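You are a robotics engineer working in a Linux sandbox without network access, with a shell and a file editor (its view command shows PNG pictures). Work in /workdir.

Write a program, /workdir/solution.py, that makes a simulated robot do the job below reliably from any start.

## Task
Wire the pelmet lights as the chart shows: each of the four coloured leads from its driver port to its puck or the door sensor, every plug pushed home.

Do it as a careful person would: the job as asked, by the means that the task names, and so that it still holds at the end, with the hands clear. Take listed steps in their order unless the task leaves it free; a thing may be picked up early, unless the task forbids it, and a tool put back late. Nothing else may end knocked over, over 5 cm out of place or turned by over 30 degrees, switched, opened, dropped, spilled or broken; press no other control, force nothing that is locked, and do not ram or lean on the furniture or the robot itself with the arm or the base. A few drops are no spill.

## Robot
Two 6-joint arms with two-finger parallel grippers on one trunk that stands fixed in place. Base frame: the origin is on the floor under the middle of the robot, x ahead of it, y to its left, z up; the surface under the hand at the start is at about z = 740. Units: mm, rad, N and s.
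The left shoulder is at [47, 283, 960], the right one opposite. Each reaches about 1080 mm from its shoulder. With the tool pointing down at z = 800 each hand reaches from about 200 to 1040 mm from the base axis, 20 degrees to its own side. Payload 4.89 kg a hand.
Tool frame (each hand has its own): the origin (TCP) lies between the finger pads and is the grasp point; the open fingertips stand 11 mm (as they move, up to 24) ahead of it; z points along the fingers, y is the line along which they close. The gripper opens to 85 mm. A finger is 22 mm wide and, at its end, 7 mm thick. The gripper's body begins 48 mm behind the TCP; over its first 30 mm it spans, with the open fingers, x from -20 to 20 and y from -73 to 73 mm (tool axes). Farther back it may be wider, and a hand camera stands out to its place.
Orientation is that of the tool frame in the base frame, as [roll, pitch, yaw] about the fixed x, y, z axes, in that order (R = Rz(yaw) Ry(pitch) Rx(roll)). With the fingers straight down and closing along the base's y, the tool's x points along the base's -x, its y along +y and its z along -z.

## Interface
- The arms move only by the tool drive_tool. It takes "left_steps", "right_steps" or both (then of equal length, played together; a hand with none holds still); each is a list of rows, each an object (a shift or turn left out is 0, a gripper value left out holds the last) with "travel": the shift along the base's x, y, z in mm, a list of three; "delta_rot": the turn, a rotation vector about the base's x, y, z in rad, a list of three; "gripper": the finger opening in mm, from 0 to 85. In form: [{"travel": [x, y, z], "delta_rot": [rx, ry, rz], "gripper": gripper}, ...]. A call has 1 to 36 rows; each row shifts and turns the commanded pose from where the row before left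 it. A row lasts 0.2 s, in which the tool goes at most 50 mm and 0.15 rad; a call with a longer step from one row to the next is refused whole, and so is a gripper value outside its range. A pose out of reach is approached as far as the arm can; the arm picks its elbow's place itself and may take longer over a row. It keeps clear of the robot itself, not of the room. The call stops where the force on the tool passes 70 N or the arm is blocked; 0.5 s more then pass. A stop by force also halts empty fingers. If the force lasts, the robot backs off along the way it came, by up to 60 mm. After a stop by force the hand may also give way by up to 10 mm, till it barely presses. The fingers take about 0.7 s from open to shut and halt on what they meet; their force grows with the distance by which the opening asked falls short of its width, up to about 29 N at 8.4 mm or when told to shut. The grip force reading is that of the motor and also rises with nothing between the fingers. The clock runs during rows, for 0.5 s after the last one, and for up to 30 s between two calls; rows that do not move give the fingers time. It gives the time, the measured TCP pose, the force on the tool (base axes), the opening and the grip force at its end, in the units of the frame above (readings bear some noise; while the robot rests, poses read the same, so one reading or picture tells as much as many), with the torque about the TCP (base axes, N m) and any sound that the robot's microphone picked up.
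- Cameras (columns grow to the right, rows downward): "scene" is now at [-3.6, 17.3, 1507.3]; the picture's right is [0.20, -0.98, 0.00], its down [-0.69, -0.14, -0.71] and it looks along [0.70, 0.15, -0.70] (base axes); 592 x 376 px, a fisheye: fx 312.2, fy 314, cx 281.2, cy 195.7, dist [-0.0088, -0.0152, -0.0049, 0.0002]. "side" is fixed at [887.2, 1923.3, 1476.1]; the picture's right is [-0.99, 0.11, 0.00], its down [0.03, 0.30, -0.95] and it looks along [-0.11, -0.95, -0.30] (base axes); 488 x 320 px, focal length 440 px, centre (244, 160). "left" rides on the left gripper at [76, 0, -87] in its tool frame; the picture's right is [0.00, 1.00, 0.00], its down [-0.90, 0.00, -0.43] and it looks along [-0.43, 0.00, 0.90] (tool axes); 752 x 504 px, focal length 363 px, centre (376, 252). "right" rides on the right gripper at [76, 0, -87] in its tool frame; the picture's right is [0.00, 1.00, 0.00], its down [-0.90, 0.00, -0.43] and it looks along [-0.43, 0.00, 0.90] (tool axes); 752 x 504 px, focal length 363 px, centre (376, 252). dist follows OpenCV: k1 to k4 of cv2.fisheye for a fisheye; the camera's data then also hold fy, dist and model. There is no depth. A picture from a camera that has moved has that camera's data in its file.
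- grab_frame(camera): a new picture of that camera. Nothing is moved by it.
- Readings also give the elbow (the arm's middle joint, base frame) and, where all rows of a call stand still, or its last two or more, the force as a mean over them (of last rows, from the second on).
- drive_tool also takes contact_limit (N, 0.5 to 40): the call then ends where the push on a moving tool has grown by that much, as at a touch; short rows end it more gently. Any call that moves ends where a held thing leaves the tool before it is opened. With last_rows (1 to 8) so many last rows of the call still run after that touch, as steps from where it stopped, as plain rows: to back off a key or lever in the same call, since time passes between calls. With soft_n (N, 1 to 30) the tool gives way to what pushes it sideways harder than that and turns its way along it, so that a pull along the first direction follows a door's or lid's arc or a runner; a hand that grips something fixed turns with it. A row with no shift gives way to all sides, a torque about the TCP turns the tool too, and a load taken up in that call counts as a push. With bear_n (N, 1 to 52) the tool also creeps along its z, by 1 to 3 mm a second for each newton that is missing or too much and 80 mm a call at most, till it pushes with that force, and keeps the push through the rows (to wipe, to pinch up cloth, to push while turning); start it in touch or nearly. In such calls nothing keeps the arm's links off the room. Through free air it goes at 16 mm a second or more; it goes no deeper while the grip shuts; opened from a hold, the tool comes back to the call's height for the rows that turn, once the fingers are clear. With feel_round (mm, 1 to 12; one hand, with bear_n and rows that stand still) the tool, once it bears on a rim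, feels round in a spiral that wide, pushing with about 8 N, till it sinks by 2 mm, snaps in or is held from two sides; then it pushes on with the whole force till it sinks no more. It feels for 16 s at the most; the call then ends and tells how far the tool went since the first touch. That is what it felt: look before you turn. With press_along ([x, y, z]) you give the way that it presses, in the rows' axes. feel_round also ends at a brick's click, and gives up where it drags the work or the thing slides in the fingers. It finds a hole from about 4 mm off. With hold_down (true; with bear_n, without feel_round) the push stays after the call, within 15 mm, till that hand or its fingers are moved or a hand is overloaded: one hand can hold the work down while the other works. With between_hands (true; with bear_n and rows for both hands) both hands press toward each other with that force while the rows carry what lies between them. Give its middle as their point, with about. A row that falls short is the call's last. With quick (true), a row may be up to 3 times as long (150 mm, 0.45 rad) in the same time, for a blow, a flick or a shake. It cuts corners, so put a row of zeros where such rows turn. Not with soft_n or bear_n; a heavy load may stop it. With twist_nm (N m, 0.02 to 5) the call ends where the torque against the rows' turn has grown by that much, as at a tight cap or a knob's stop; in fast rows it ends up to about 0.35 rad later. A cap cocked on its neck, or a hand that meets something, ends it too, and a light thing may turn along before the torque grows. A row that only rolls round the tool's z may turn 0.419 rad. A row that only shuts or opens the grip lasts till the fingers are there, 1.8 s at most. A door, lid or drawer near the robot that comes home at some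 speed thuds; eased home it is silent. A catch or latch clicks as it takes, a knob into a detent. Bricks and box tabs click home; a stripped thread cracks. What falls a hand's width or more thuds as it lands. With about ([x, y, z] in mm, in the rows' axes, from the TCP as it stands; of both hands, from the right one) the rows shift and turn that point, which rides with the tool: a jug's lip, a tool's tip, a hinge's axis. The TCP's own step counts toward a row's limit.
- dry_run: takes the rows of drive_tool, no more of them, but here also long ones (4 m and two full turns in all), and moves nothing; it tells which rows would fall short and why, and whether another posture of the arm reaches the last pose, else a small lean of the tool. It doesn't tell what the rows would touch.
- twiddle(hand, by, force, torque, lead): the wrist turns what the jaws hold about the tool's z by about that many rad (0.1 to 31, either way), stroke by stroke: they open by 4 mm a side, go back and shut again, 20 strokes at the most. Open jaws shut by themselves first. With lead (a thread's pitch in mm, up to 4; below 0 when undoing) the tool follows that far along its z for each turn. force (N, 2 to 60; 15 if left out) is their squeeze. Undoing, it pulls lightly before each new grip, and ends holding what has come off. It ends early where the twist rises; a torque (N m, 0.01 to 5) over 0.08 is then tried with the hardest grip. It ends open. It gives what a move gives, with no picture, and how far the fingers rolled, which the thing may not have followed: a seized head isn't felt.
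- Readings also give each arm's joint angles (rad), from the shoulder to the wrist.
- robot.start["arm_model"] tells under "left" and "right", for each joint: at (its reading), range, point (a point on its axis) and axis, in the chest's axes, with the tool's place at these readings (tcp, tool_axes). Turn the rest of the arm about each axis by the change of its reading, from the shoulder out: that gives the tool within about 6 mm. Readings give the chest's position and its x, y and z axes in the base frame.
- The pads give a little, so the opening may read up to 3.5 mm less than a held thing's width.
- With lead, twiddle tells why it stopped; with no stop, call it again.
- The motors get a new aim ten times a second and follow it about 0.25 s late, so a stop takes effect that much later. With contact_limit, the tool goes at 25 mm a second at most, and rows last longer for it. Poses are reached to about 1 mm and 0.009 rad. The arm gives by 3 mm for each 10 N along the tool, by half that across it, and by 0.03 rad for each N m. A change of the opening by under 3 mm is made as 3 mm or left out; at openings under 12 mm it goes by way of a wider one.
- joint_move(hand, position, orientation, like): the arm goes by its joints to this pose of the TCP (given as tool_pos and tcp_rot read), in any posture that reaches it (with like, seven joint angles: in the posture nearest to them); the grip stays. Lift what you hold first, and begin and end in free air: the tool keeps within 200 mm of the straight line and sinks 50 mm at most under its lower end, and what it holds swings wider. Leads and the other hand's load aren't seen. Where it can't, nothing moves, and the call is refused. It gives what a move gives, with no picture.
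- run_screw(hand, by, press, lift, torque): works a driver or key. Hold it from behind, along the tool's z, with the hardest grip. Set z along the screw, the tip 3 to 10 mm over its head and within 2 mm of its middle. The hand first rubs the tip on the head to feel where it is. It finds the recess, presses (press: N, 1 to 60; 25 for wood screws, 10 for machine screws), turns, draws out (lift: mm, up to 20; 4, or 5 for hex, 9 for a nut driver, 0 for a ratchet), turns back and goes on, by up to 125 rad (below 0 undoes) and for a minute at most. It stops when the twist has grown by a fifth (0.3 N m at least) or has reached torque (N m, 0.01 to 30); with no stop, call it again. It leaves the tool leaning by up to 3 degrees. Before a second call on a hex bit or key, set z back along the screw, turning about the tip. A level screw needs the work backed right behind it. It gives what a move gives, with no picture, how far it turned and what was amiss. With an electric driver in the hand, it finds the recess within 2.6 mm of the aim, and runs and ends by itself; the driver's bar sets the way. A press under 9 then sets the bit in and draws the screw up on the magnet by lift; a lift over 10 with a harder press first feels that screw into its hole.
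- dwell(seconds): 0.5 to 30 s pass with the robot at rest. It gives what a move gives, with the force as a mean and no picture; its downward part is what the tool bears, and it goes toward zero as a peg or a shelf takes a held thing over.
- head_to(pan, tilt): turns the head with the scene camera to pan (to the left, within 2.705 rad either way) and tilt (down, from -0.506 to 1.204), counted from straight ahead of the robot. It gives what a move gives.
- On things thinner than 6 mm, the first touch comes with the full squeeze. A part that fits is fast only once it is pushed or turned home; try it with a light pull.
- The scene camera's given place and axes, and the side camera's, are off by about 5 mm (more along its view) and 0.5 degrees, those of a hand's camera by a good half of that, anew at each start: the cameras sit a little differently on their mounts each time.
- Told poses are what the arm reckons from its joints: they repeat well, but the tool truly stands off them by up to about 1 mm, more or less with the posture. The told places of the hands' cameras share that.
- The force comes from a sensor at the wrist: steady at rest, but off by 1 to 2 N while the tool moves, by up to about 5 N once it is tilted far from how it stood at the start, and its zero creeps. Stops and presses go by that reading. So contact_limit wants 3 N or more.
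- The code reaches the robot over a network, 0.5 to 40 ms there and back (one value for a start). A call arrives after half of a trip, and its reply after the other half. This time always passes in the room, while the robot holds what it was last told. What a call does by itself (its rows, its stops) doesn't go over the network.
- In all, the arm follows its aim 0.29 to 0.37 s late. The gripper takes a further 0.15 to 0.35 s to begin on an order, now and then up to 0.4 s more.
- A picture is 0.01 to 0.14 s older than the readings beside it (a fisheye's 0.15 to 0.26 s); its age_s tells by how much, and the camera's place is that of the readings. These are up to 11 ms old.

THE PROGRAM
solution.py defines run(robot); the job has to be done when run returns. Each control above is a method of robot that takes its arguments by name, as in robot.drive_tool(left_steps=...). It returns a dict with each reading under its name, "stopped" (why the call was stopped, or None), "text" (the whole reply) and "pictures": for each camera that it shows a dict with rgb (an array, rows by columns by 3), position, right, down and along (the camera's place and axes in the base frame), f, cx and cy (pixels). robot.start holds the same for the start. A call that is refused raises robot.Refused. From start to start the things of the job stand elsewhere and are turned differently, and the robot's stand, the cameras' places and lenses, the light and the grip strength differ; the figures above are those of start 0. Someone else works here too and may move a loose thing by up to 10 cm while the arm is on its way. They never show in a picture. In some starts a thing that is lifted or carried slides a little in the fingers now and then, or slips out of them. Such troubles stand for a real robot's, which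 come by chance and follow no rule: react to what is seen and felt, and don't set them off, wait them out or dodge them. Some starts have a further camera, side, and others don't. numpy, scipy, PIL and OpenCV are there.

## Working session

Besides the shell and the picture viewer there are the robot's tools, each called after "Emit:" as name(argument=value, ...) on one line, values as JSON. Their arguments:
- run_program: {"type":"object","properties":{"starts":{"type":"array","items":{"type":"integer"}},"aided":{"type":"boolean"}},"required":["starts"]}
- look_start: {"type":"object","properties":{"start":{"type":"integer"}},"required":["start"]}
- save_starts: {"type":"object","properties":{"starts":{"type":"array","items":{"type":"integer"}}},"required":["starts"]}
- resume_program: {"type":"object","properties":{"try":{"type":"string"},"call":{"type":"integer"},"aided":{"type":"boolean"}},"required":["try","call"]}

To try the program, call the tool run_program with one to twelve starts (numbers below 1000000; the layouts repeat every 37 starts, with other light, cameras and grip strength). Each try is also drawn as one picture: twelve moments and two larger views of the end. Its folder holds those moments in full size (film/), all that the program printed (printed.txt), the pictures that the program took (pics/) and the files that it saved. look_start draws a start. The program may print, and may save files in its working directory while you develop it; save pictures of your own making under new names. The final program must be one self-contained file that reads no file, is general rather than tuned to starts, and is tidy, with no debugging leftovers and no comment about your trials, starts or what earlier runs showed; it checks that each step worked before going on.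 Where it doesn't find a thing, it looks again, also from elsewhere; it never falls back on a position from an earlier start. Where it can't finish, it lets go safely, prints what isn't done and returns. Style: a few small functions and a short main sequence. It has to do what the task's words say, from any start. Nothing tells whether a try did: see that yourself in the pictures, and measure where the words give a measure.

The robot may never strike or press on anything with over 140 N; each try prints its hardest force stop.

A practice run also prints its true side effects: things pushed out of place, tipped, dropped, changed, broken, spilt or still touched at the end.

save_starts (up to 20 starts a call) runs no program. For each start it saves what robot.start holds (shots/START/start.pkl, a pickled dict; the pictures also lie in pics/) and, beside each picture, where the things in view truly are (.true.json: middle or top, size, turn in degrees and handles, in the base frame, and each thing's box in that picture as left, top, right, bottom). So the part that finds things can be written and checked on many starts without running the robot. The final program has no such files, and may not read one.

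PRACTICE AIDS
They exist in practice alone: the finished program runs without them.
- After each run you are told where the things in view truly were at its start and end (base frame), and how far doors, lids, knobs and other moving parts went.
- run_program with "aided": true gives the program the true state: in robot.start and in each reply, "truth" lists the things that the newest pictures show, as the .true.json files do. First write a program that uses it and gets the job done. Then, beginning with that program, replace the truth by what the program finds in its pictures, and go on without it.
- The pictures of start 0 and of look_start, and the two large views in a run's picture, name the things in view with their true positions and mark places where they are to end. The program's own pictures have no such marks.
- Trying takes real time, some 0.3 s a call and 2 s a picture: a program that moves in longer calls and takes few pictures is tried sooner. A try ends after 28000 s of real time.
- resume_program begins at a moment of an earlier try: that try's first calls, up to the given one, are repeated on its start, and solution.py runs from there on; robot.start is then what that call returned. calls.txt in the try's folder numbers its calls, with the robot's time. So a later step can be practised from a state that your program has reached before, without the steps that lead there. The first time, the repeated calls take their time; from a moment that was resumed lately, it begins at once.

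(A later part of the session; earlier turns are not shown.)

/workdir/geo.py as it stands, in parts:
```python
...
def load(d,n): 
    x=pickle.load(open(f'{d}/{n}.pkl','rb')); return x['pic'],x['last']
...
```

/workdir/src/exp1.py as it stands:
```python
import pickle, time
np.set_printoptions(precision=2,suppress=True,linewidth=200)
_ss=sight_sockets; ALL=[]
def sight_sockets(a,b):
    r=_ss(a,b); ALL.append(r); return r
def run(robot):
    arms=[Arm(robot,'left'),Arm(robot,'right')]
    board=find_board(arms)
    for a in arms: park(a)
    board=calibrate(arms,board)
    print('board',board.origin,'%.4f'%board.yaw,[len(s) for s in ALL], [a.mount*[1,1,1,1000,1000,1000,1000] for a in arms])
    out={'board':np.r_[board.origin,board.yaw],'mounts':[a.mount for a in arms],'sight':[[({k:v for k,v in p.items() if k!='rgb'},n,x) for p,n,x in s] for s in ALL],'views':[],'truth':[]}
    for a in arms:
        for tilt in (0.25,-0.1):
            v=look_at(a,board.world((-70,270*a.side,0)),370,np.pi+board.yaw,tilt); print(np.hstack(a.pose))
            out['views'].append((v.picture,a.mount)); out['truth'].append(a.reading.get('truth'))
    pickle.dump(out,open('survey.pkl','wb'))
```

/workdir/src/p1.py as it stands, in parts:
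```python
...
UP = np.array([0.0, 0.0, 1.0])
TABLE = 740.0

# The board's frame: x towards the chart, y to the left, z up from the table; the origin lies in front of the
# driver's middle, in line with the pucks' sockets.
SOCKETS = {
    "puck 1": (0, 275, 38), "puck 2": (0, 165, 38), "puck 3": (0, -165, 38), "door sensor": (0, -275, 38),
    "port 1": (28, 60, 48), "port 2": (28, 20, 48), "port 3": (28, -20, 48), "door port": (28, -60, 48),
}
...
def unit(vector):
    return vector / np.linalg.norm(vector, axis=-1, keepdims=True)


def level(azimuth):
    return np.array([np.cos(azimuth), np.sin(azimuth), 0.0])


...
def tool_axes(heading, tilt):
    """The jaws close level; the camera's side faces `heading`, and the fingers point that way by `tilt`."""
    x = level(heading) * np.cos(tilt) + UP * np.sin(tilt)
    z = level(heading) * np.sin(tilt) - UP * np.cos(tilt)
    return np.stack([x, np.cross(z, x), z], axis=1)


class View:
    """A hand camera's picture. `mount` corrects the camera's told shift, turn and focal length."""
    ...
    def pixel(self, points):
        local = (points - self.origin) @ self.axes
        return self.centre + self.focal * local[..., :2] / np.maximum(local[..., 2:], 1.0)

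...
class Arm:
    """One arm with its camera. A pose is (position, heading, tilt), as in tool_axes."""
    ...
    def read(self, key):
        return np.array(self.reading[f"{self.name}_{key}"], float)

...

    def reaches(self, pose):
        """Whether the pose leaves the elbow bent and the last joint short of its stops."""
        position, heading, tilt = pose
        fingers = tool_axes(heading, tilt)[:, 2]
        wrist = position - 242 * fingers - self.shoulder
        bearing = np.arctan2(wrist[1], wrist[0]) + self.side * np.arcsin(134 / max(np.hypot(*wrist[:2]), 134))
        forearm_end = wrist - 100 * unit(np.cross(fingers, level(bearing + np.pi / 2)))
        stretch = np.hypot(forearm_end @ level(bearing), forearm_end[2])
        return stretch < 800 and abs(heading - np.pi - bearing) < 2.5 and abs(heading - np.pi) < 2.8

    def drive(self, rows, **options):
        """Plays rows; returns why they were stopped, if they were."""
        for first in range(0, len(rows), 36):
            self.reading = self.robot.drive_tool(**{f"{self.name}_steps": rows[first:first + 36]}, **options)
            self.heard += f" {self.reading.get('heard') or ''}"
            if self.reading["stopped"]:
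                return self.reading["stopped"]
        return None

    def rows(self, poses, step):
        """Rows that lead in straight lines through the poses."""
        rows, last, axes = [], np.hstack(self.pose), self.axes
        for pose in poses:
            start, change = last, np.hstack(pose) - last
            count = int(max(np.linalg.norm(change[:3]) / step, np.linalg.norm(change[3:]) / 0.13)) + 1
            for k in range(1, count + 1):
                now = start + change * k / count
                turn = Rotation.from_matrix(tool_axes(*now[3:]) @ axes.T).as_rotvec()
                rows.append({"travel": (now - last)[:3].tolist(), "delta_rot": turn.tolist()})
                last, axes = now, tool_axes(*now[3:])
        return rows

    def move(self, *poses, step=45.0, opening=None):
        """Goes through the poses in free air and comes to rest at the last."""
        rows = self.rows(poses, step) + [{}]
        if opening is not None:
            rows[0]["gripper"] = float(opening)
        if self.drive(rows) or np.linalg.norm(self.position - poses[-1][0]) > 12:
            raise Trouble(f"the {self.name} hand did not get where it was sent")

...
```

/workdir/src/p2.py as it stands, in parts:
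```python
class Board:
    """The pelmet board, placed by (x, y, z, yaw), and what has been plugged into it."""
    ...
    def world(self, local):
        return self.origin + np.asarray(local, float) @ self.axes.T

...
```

Emit:
run_program(starts=[0,62], aided=true)

```text
start 0: the program crashed; ended at 23 s after 17 calls; force stops 0; side effects: none; picture: runs/009_start0/film.png
truly, at the start (base frame, mm): blue lighting lead middle [680.0, -327.0, 743.0]; blue lead plug middle [693.0, -161.0, 746.0], turned -6.0 degrees; blue lead plug middle [658.0, -491.0, 746.0], turned 174.0 degrees; green lighting lead middle [757.0, 164.0, 743.0]; green lead plug middle [762.0, -3.0, 746.0], turned -177.0 degrees; green lead plug middle [744.0, 329.0, 746.0], turned 3.0 degrees; black lighting lead middle [674.0, 140.0, 743.0]; black lead plug middle [692.0, -25.0, 746.0], turned -172.0 degrees; black lead plug middle [647.0, 304.0, 746.0], turned 8.0 degrees; red lighting lead middle [788.0, -342.0, 743.0]; red lead plug middle [743.0, -178.0, 746.0], turned 21.0 degrees; red lead plug middle [864.0, -492.0, 746.0], turned -159.0 degrees
truly, at the end (base frame, mm): blue lighting lead middle [680.0, -327.0, 743.0]; blue lead plug middle [693.0, -161.0, 746.0], turned -6.0 degrees; blue lead plug middle [658.0, -491.0, 746.0], turned 174.0 degrees; green lighting lead middle [757.0, 164.0, 743.0]; green lead plug middle [762.0, -3.0, 746.0], turned -177.0 degrees; black lighting lead middle [674.0, 140.0, 743.0]; black lead plug middle [692.0, -25.0, 746.0], turned -172.0 degrees; red lighting lead middle [788.0, -342.0, 743.0]; red lead plug middle [743.0, -178.0, 746.0], turned 21.0 degrees; red lead plug middle [864.0, -492.0, 746.0],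 turned -159.0 degrees; lighting chart middle [1040.0, -51.0, 873.0], turned -89.0 degrees
Traceback (most recent call last):
  File "solution.py", line 291, in run
    board=calibrate(arms,board)
  File "solution.py", line 264, in calibrate
    sightings = [sight_sockets(arm, board) for arm in arms]
                 ~~~~~~~~~~~~~^^^^^^^^^^^^
  File "solution.py", line 286, in sight_sockets
    r=_ss(a,b); ALL.append(r); return r
  File "solution.py", line 258, in sight_sockets
    park(arm)
    ~~~~^^^^^
  File "solution.py", line 176, in park
    arm.move((above, heading, tilt), (rest, np.pi, 0.0), opening=85)
    ~~~~~~~~^^^^^^^^^^^^^^^^^^^^^^^^^^^^^^^^^^^^^^^^^^^^^^^^^^^^^^^^
  File "solution.py", line 149, in move
    raise Trouble(f"the {self.name} hand did not get where it was sent")
<run_path>.Trouble: the left hand did not get where it was sent

start 62: the program crashed; ended at 11 s after 7 calls; force stops 0; side effects: none; picture: runs/009_start62/film.png
truly, at the start (base frame, mm): blue lighting lead middle [812.0, -433.0, 743.0]; blue lead plug middle [833.0, -269.0, 746.0], turned -6.0 degrees; blue lead plug middle [780.0, -596.0, 746.0], turned 171.0 degrees; green lighting lead middle [812.0, 73.0, 744.0]; green lead plug middle [783.0, -91.0, 746.0], turned -9.0 degrees; green lead plug middle [830.0, 236.0, 746.0], turned 175.0 degrees; black lighting lead middle [772.0, 108.0, 744.0]; black lead plug middle [708.0, 259.0, 746.0], turned 20.0 degrees; red lighting lead middle [802.0, -336.0, 744.0]; red lead plug middle [799.0, -166.0, 746.0], turned 0.0 degrees
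truly, at the end (base frame, mm): blue lighting lead middle [812.0, -433.0, 743.0]; blue lead plug middle [780.0, -596.0, 746.0], turned 171.0 degrees; green lighting lead middle [812.0, 73.0, 744.0]; green lead plug middle [783.0, -91.0, 746.0], turned -9.0 degrees; green lead plug middle [830.0, 236.0, 746.0], turned 175.0 degrees; black lighting lead middle [772.0, 108.0, 744.0]; black lead plug middle [829.0, -47.0, 747.0], turned -139.0 degrees; red lighting lead middle [802.0, -336.0, 744.0]; red lead plug middle [799.0, -166.0, 746.0], turned 0.0 degrees; red lead plug middle [797.0, -505.0, 747.0], turned -157.0 degrees; lighting chart middle [1164.0, -210.0, 873.0], turned -96.0 degrees
Traceback (most recent call last):
  File "solution.py", line 291, in run
    board=calibrate(arms,board)
  File "solution.py", line 264, in calibrate
    sightings = [sight_sockets(arm, board) for arm in arms]
                 ~~~~~~~~~~~~~^^^^^^^^^^^^
  File "solution.py", line 286, in sight_sockets
    r=_ss(a,b); ALL.append(r); return r
  File "solution.py", line 251, in sight_sockets
    view = look_at(arm, board.world((0, y * arm.side, 43)), 240, np.pi + board.yaw + turn * arm.side, tilt)
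  File "solution.py", line 165, in look_at
    arm.move(pose, opening=85)
    ~~~~~~~~^^^^^^^^^^^^^^^^^^
  File "solution.py", line 149, in move
    raise Trouble(f"the {self.name} hand did not get where it was sent")
<run_path>.Trouble: the left hand did not get where it was sent
```

```bash
cd /workdir; cat runs/009_start62/calls.txt; cat > src/dbg.py <<'E'

import pickle, time, sys, os
np.set_printoptions(precision=2,suppress=True,linewidth=200)
_move=Arm.move
def _dmove(self,*poses,**k):
    p0=self.pose
    try: return _move(self,*poses,**k)
    except Trouble:
        print('MOVE FAILED',self.name,'from',np.hstack(p0),'via',[np.hstack(p) for p in poses],[self.reaches(p) for p in poses],'at',np.hstack(self.pose),self.read('joint angles'),self.read('ft_force'),self.reading['stopped'],[l for l in self.reading['text'].split('\n') if l.split(':')[0] not in self.reading]); raise
Arm.move=_dmove
E
cat src/p1.py src/p2.py src/dbg.py src/exp1.py > solution.py
```

```text
1 0.0 s grab_frame
2 0.1 s grab_frame
3 2.9 s drive_tool
4 5.2 s drive_tool
5 8.9 s drive_tool
6 8.9 s grab_frame
7 10.9 s drive_tool
```

Emit:
run_program(starts=[0,62])

```text
start 0: the program crashed; ended at 23 s after 17 calls; force stops 0; side effects: none; picture: runs/010_start0/film.png
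truly, at the start (base frame, mm): blue lighting lead middle [680.0, -327.0, 743.0]; blue lead plug middle [693.0, -161.0, 746.0], turned -6.0 degrees; blue lead plug middle [658.0, -491.0, 746.0], turned 174.0 degrees; green lighting lead middle [757.0, 164.0, 743.0]; green lead plug middle [762.0, -3.0, 746.0], turned -177.0 degrees; green lead plug middle [744.0, 329.0, 746.0], turned 3.0 degrees; black lighting lead middle [674.0, 140.0, 743.0]; black lead plug middle [692.0, -25.0, 746.0], turned -172.0 degrees; black lead plug middle [647.0, 304.0, 746.0], turned 8.0 degrees; red lighting lead middle [788.0, -342.0, 743.0]; red lead plug middle [743.0, -178.0, 746.0], turned 21.0 degrees; red lead plug middle [864.0, -492.0, 746.0], turned -159.0 degrees
truly, at the end (base frame, mm): blue lighting lead middle [680.0, -327.0, 743.0]; blue lead plug middle [693.0, -161.0, 746.0], turned -6.0 degrees; blue lead plug middle [658.0, -491.0, 746.0], turned 174.0 degrees; green lighting lead middle [757.0, 164.0, 743.0]; green lead plug middle [762.0, -3.0, 746.0], turned -177.0 degrees; black lighting lead middle [674.0, 140.0, 743.0]; black lead plug middle [692.0, -25.0, 746.0], turned -172.0 degrees; red lighting lead middle [788.0, -342.0, 743.0]; red lead plug middle [743.0, -178.0, 746.0], turned 21.0 degrees; red lead plug middle [864.0, -492.0, 746.0], turned -159.0 degrees; lighting chart middle [1040.0, -51.0, 873.0], turned -89.0 degrees
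MOVE FAILED left from [811.3    3.7  914.1    1.34   0.35] via [array([ 811.3 ,    3.7 , 1000.  ,    1.34,    0.35]), array([ 500.  ,  520.  , 1070.  ,    3.14,    0.  ])] [np.False_, True] at [811.1    4.7  989.9    1.34   0.34] [ 0.44  1.22  0.    0.04  1.19  1.91 -1.35] [-0.1 -0.1 -0.9] None []
Traceback (most recent call last):
  File "solution.py", line 301, in run
    board=calibrate(arms,board)
  File "solution.py", line 264, in calibrate
    sightings = [sight_sockets(arm, board) for arm in arms]
                 ~~~~~~~~~~~~~^^^^^^^^^^^^
  File "solution.py", line 296, in sight_sockets
    r=_ss(a,b); ALL.append(r); return r
  File "solution.py", line 258, in sight_sockets
    park(arm)
    ~~~~^^^^^
  File "solution.py", line 176, in park
    arm.move((above, heading, tilt), (rest, np.pi, 0.0), opening=85)
    ~~~~~~~~^^^^^^^^^^^^^^^^^^^^^^^^^^^^^^^^^^^^^^^^^^^^^^^^^^^^^^^^
  File "solution.py", line 288, in _dmove
    try: return _move(self,*poses,**k)
                ~~~~~^^^^^^^^^^^^^^^^^
  File "solution.py", line 149, in move
    raise Trouble(f"the {self.name} hand did not get where it was sent")
<run_path>.Trouble: the left hand did not get where it was sent

start 62: the program crashed; ended at 11 s after 7 calls; force stops 0; side effects: none; picture: runs/010_start62/film.png
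truly, at the start (base frame, mm): blue lighting lead middle [812.0, -433.0, 743.0]; blue lead plug middle [833.0, -269.0, 746.0], turned -6.0 degrees; blue lead plug middle [780.0, -596.0, 746.0], turned 171.0 degrees; green lighting lead middle [812.0, 73.0, 744.0]; green lead plug middle [783.0, -91.0, 746.0], turned -9.0 degrees; green lead plug middle [830.0, 236.0, 746.0], turned 175.0 degrees; black lighting lead middle [772.0, 108.0, 744.0]; black lead plug middle [708.0, 259.0, 746.0], turned 20.0 degrees; red lighting lead middle [802.0, -336.0, 744.0]; red lead plug middle [799.0, -166.0, 746.0], turned 0.0 degrees
truly, at the end (base frame, mm): blue lighting lead middle [812.0, -433.0, 743.0]; blue lead plug middle [780.0, -596.0, 746.0], turned 171.0 degrees; green lighting lead middle [812.0, 73.0, 744.0]; green lead plug middle [783.0, -91.0, 746.0], turned -9.0 degrees; green lead plug middle [830.0, 236.0, 746.0], turned 175.0 degrees; black lighting lead middle [772.0, 108.0, 744.0]; black lead plug middle [829.0, -47.0, 747.0], turned -139.0 degrees; red lighting lead middle [802.0, -336.0, 744.0]; red lead plug middle [799.0, -166.0, 746.0], turned 0.0 degrees; red lead plug middle [797.0, -505.0, 747.0], turned -157.0 degrees; lighting chart middle [1164.0, -210.0, 873.0], turned -96.0 degrees
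MOVE FAILED left from [876.2   64.6  929.4    3.16  -0.1 ] via [array([895.75, 176.19, 902.86,   4.46,   0.5 ])] [np.True_] at [882.9  116.8  917.3    3.76   0.17] [0.16 1.3  0.   0.03 1.21 1.44 0.77] [0.  0.  0.5] None []
Traceback (most recent call last):
  File "solution.py", line 301, in run
    board=calibrate(arms,board)
  File "solution.py", line 264, in calibrate
    sightings = [sight_sockets(arm, board) for arm in arms]
                 ~~~~~~~~~~~~~^^^^^^^^^^^^
  File "solution.py", line 296, in sight_sockets
    r=_ss(a,b); ALL.append(r); return r
  File "solution.py", line 251, in sight_sockets
    view = look_at(arm, board.world((0, y * arm.side, 43)), 240, np.pi + board.yaw + turn * arm.side, tilt)
  File "solution.py", line 165, in look_at
    arm.move(pose, opening=85)
    ~~~~~~~~^^^^^^^^^^^^^^^^^^
  File "solution.py", line 288, in _dmove
    try: return _move(self,*poses,**k)
                ~~~~~^^^^^^^^^^^^^^^^^
  File "solution.py", line 149, in move
    raise Trouble(f"the {self.name} hand did not get where it was sent")
<run_path>.Trouble: the left hand did not get where it was sent
```

```bash
cd /workdir; python3 - <<'E'
s=open('src/p1.py').read()
a=s.index('    def reaches(self'); b=s.index('    def drive(self')
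s=s[:a]+'''    def stretch(self, pose):
        """How far the pose puts the forearm's end from the shoulder, and the bearing of the arm."""
        position, heading, tilt = pose
        fingers = tool_axes(heading, tilt)[:, 2]
        wrist = position - 242 * fingers - self.shoulder
        bearing = np.arctan2(wrist[1], wrist[0]) + self.side * np.arcsin(134 / max(np.hypot(*wrist[:2]), 134))
        forearm_end = wrist - 100 * unit(np.cross(fingers, level(bearing + np.pi / 2)))
        return np.hypot(forearm_end @ level(bearing), forearm_end[2]), bearing

    def reaches(self, pose):
        """Whether the pose leaves the elbow bent and the last joint short of its stops."""
        stretch, bearing = self.stretch(pose)
        return stretch < REACH - 5 and abs(pose[1] - np.pi - bearing) < 2.5 and abs(pose[1] - np.pi) < 2.8

    def drawn_in(self, pose):
        """The pose, shifted towards the shoulder if it is too far out."""
        position, heading, tilt = pose
        for _ in range(3):
            stretch, bearing = self.stretch((position, heading, tilt))
            position = position - level(bearing) * max(stretch - REACH, 0.0)
        return position, heading, tilt

'''+s[b:]
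a=s.index('    def rows(self'); b=s.index('    def move(self')
s=s[:a]+'''    def rows(self, poses, step):
        """Rows that lead through the poses, in lines as straight as the arm's reach allows."""
        rows, start, position, axes = [], np.hstack(self.pose), self.position, self.axes
        for pose in poses:
            change = np.hstack(pose) - start
            count = int(max(np.linalg.norm(change[:3]) / step, np.linalg.norm(change[3:]) / 0.13)) + 1
            for now in start + np.outer(np.arange(1, count + 1) / count, change):
                travel = self.drawn_in((now[:3], *now[3:]))[0] - position
                turn = Rotation.from_matrix(tool_axes(*now[3:]) @ axes.T).as_rotvec()
                parts = int(max(np.linalg.norm(travel) / 49.5, np.linalg.norm(turn) / 0.148)) + 1
                rows += [{"travel": (travel / parts).tolist(), "delta_rot": (turn / parts).tolist()}] * parts
                position, axes = position + travel, tool_axes(*now[3:])
            start = start + change
        return rows

'''+s[b:]
s=s.replace('''        rows = self.rows(poses, step) + [{}]
        if opening is not None:
            rows[0]["gripper"] = float(opening)
''','''        rows = self.rows(poses, step) + [{}]
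        if opening is not None:
            rows[0] = {**rows[0], "gripper": float(opening)}
''')
s=s.replace("TABLE = 740.0\n","TABLE = 740.0\nREACH = 803.0\n")
open('src/p1.py','w').write(s)
E
cat src/p1.py src/p2.py src/dbg.py src/exp1.py > solution.py
```

```text
(no output)
```

Emit:
run_program(starts=[0,62], aided=true)

```text
start 0: the program ran to its end; ended at 56 s after 38 calls; force stops 0; side effects: none; picture: runs/011_start0/film.png
truly, at the start (base frame, mm): blue lighting lead middle [680.0, -327.0, 743.0]; blue lead plug middle [693.0, -161.0, 746.0], turned -6.0 degrees; blue lead plug middle [658.0, -491.0, 746.0], turned 174.0 degrees; green lighting lead middle [757.0, 164.0, 743.0]; green lead plug middle [762.0, -3.0, 746.0], turned -177.0 degrees; green lead plug middle [744.0, 329.0, 746.0], turned 3.0 degrees; black lighting lead middle [674.0, 140.0, 743.0]; black lead plug middle [692.0, -25.0, 746.0], turned -172.0 degrees; black lead plug middle [647.0, 304.0, 746.0], turned 8.0 degrees; red lighting lead middle [788.0, -342.0, 743.0]; red lead plug middle [743.0, -178.0, 746.0], turned 21.0 degrees; red lead plug middle [864.0, -492.0, 746.0], turned -159.0 degrees
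truly, at the end (base frame, mm): blue lighting lead middle [680.0, -327.0, 743.0]; blue lead plug middle [693.0, -161.0, 746.0], turned -6.0 degrees; blue lead plug middle [658.0, -491.0, 746.0], turned 174.0 degrees; green lighting lead middle [757.0, 164.0, 743.0]; green lead plug middle [762.0, -3.0, 746.0], turned -177.0 degrees; green lead plug middle [744.0, 329.0, 746.0], turned 3.0 degrees; black lighting lead middle [674.0, 140.0, 743.0]; black lead plug middle [692.0, -25.0, 746.0], turned -172.0 degrees; black lead plug middle [647.0, 304.0, 746.0], turned 8.0 degrees; red lighting lead middle [788.0, -342.0, 743.0]; red lead plug middle [743.0, -178.0, 746.0], turned 21.0 degrees; red lead plug middle [864.0, -492.0, 746.0], turned -159.0 degrees
board [823.65 -60.01 738.7 ] -0.0037 [27, 26] [array([-0.56, -4.66,  5.6 , -8.49, -2.21, -0.17,  0.82]), array([-5.26, -2.85,  5.31, -2.93,  5.87,  4.65,  3.37])]
[ 806.    210.1  1004.8     3.14    0.25]
[ 710.7   210.9  1007.4     3.14   -0.1 ]
[ 803.3  -329.9  1004.6     3.14    0.25]
[ 709.7  -330.   1007.5     3.14   -0.1 ]

start 62: the program ran to its end; ended at 59 s after 38 calls; force stops 0; side effects: none; picture: runs/011_start62/film.png
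truly, at the start (base frame, mm): blue lighting lead middle [812.0, -433.0, 743.0]; blue lead plug middle [833.0, -269.0, 746.0], turned -6.0 degrees; blue lead plug middle [780.0, -596.0, 746.0], turned 171.0 degrees; green lighting lead middle [812.0, 73.0, 744.0]; green lead plug middle [783.0, -91.0, 746.0], turned -9.0 degrees; green lead plug middle [830.0, 236.0, 746.0], turned 175.0 degrees; black lighting lead middle [772.0, 108.0, 744.0]; black lead plug middle [708.0, 259.0, 746.0], turned 20.0 degrees; red lighting lead middle [802.0, -336.0, 744.0]; red lead plug middle [799.0, -166.0, 746.0], turned 0.0 degrees
truly, at the end (base frame, mm): blue lighting lead middle [812.0, -433.0, 743.0]; blue lead plug middle [833.0, -269.0, 746.0], turned -6.0 degrees; blue lead plug middle [780.0, -596.0, 746.0], turned 171.0 degrees; green lighting lead middle [812.0, 73.0, 744.0]; green lead plug middle [783.0, -91.0, 746.0], turned -9.0 degrees; green lead plug middle [830.0, 236.0, 746.0], turned 175.0 degrees; black lighting lead middle [772.0, 108.0, 744.0]; black lead plug middle [829.0, -47.0, 747.0], turned -139.0 degrees; black lead plug middle [708.0, 259.0, 746.0], turned 20.0 degrees; red lighting lead middle [802.0, -336.0, 744.0]; red lead plug middle [799.0, -166.0, 746.0], turned 0.0 degrees; red lead plug middle [797.0, -505.0, 747.0], turned -157.0 degrees
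board [ 874.36 -109.38  740.66] -0.0002 [30, 28] [array([  4.57,  -1.62,  -1.53, -12.42,  -4.8 ,   2.53,   5.13]), array([ -2.7 ,  -4.99,   1.45, -18.32,   3.87,   5.68,   3.69])]
[ 828.7   160.5  1011.1     3.14    0.15]
[ 760.7   161.7  1008.9     3.14   -0.1 ]
[ 841.9  -379.   1009.7     3.14    0.2 ]
[ 760.9  -379.9  1008.9     3.14   -0.09]
```

```bash
cd /workdir; cat src/p1.py src/p2.py > lib.py; cat > calan.py <<'E'
from lib import *
import pickle,sys,glob
np.set_printoptions(precision=2,suppress=True,linewidth=200)
names=list(SOCKETS); lay=np.array([SOCKETS[n] for n in names],float)
spread = np.tile([3, 3, 3, 0.006, 0.006, 0.006, 0.005], 2)
for f in sys.argv[1:]:
    d=pickle.load(open(f+'/survey.pkl','rb'))
    S=[[({**p,'rgb':None},n,x) for p,n,x in s] for s in d['sight']]
    def err(g,free):
        b=Board(g[:4]); m=(g[4:18]*spread).reshape(2,7); off=g[18:].reshape(8,3)*free
        return np.concatenate([View(p,mm).pixel(b.world(lay[names.index(n)]+off[names.index(n)]))-x for mm,s in zip(m,S) for p,n,x in s]+[g[4:18]*.5,g[18:]*0.1])
    for free in (0,1):
        r=least_squares(err,np.r_[d['board'],np.zeros(14+24)],args=(free,),loss='soft_l1',x_scale='jac')
        n=sum(map(len,S)); e=r.fun[:2*n].reshape(-1,2)
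        print(f,free,r.x[:4],'rms',e.std(),(r.x[4:18]*spread).reshape(2,7)*[1,1,1,1e3,1e3,1e3,1e3])
    b=Board(r.x[:4]); print(b.world(lay+r.x[18:].reshape(8,3)).T)
    k=0
    for s in S:
        last=None;row=[]
        for p,n,x in s:
            key=tuple(p['position'])
            if key!=last and row: print(np.mean(row,0),np.std(row,0),len(row),end=' | '); row=[]
            last=key; row.append(e[k]); k+=1
        print(np.mean(row,0),np.std(row,0),len(row))
E
python3 calan.py runs/011_start0 runs/011_start62
```

```text
runs/011_start0 0 [823.65 -60.03 738.68  -0.  ] rms 1.837337399533224 [[ -0.66  -5.75   5.6  -12.78  -2.01  -0.19   0.91]
 [ -5.72  -3.85   4.25  -6.76   7.66   5.22   9.03]]
runs/011_start0 1 [824.02 -59.92 738.37  -0.  ] rms 0.3434372866270214 [[-1.38 -1.6   4.67  2.42  4.68  0.03  0.71]
 [-3.17 -0.48  3.    4.97 -6.15  5.66  2.15]]
[[ 824.51  824.22  822.91  822.58  852.73  852.59  852.39  852.26]
 [ 218.42  108.84 -229.   -338.54   -0.34  -39.97  -79.76 -119.53]
 [ 776.96  776.69  775.7   776.87  786.36  786.29  786.18  785.93]]
[-0.2   0.11] [0.19 0.23] 6 | [-0.48  0.11] [0.05 0.02] 2 | [0.13 0.08] [0.05 0.24] 4 | [ 0.78 -0.23] [0.36 0.08] 6 | [-0.08  0.08] [0.12 0.1 ] 5 | [-0.4  -0.03] [0.09 0.16] 4
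[ 0.22 -0.18] [0.09 0.15] 6 | [-0.03  0.  ] [0.13 0.  ] 2 | [0.31 0.3 ] [0.08 0.19] 4 | [-0.6   0.08] [0.45 0.07] 5 | [-0.24 -0.01] [0.02 0.13] 5 | [ 0.16 -0.14] [0.17 0.05] 4
runs/011_start62 0 [ 874.42 -109.54  740.53   -0.  ] rms 3.2506083206022978 [[  4.52  -2.78  -4.46 -16.88  -5.08   2.36  17.76]
 [ -3.6   -7.86  -1.72 -28.6    7.69   7.15  21.58]]
runs/011_start62 1 [ 875.09 -110.3   739.23    0.  ] rms 0.34620879739905425 [[ 4.29  0.87 -3.77 -2.86 -0.06  1.06  4.74]
 [-3.35 -0.35  2.17  0.76  0.44  7.38  1.37]]
[[ 874.67  874.5   874.57  874.96  903.49  903.52  903.5   903.51]
 [ 171.35   60.64 -281.46 -391.86  -49.92  -90.14 -130.39 -170.64]
 [ 776.74  777.03  777.37  777.43  787.38  787.29  787.35  787.28]]
[ 0.47 -0.46] [0.09 0.1 ] 6 | [0.75 0.21] [0.36 0.38] 2 | [-0.25  0.08] [0.21 0.09] 6 | [-0.74  0.17] [0.16 0.15] 6 | [0.08 0.14] [0.09 0.12] 5 | [ 0.27 -0.  ] [0.17 0.12] 5
[-0.2 -0.1] [0.16 0.14] 6 | [-0.16  0.02] [0.1  0.04] 2 | [ 0.03 -0.31] [0.13 0.08] 4 | [ 0.26 -0.04] [0.08 0.34] 6 | [0.01 0.46] [0.1  0.17] 5 | [-0.06  0.03] [0.26 0.23] 5
```

```bash
cd /workdir; sed -i 's/(0, 275, 38)/(0, 280, 37)/; s/(0, 165, 38)/(0, 170, 37)/; s/(0, -165, 38)/(0, -170, 37)/; s/(0, -275, 38)/(0, -280, 37)/; s/(28, \(-\?[26]0\), 48)/(28, \1, 47)/g' src/p1.py; grep -n -A3 "^SOCKETS" src/p1.py; cat src/p1.py src/p2.py > lib.py; python3 calan.py runs/011_start0 runs/011_start62 | grep -A1 "^runs.* 0 \["; cat src/p1.py src/p2.py src/dbg.py src/exp1.py > solution.py
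```

```text
20:SOCKETS = {
21-    "puck 1": (0, 280, 37), "puck 2": (0, 170, 37), "puck 3": (0, -170, 37), "door sensor": (0, -280, 37),
22-    "port 1": (28, 60, 47), "port 2": (28, 20, 47), "port 3": (28, -20, 47), "door port": (28, -60, 47),
23-}
runs/011_start0 0 [824.13 -59.91 739.77  -0.  ] rms 0.7422601255701964 [[-0.78 -1.02  3.87  3.24  3.01  2.59 -0.31]
 [-3.35  1.28  2.79 10.25 -5.96  1.21 -0.08]]
--
runs/011_start62 0 [ 874.85 -110.25  740.5     0.  ] rms 0.7460462268787523 [[ 3.69 -0.51 -3.6  -7.74  0.25  3.6   6.5 ]
 [-3.39 -2.47  1.87 -6.92  2.82  5.29  6.22]]
```

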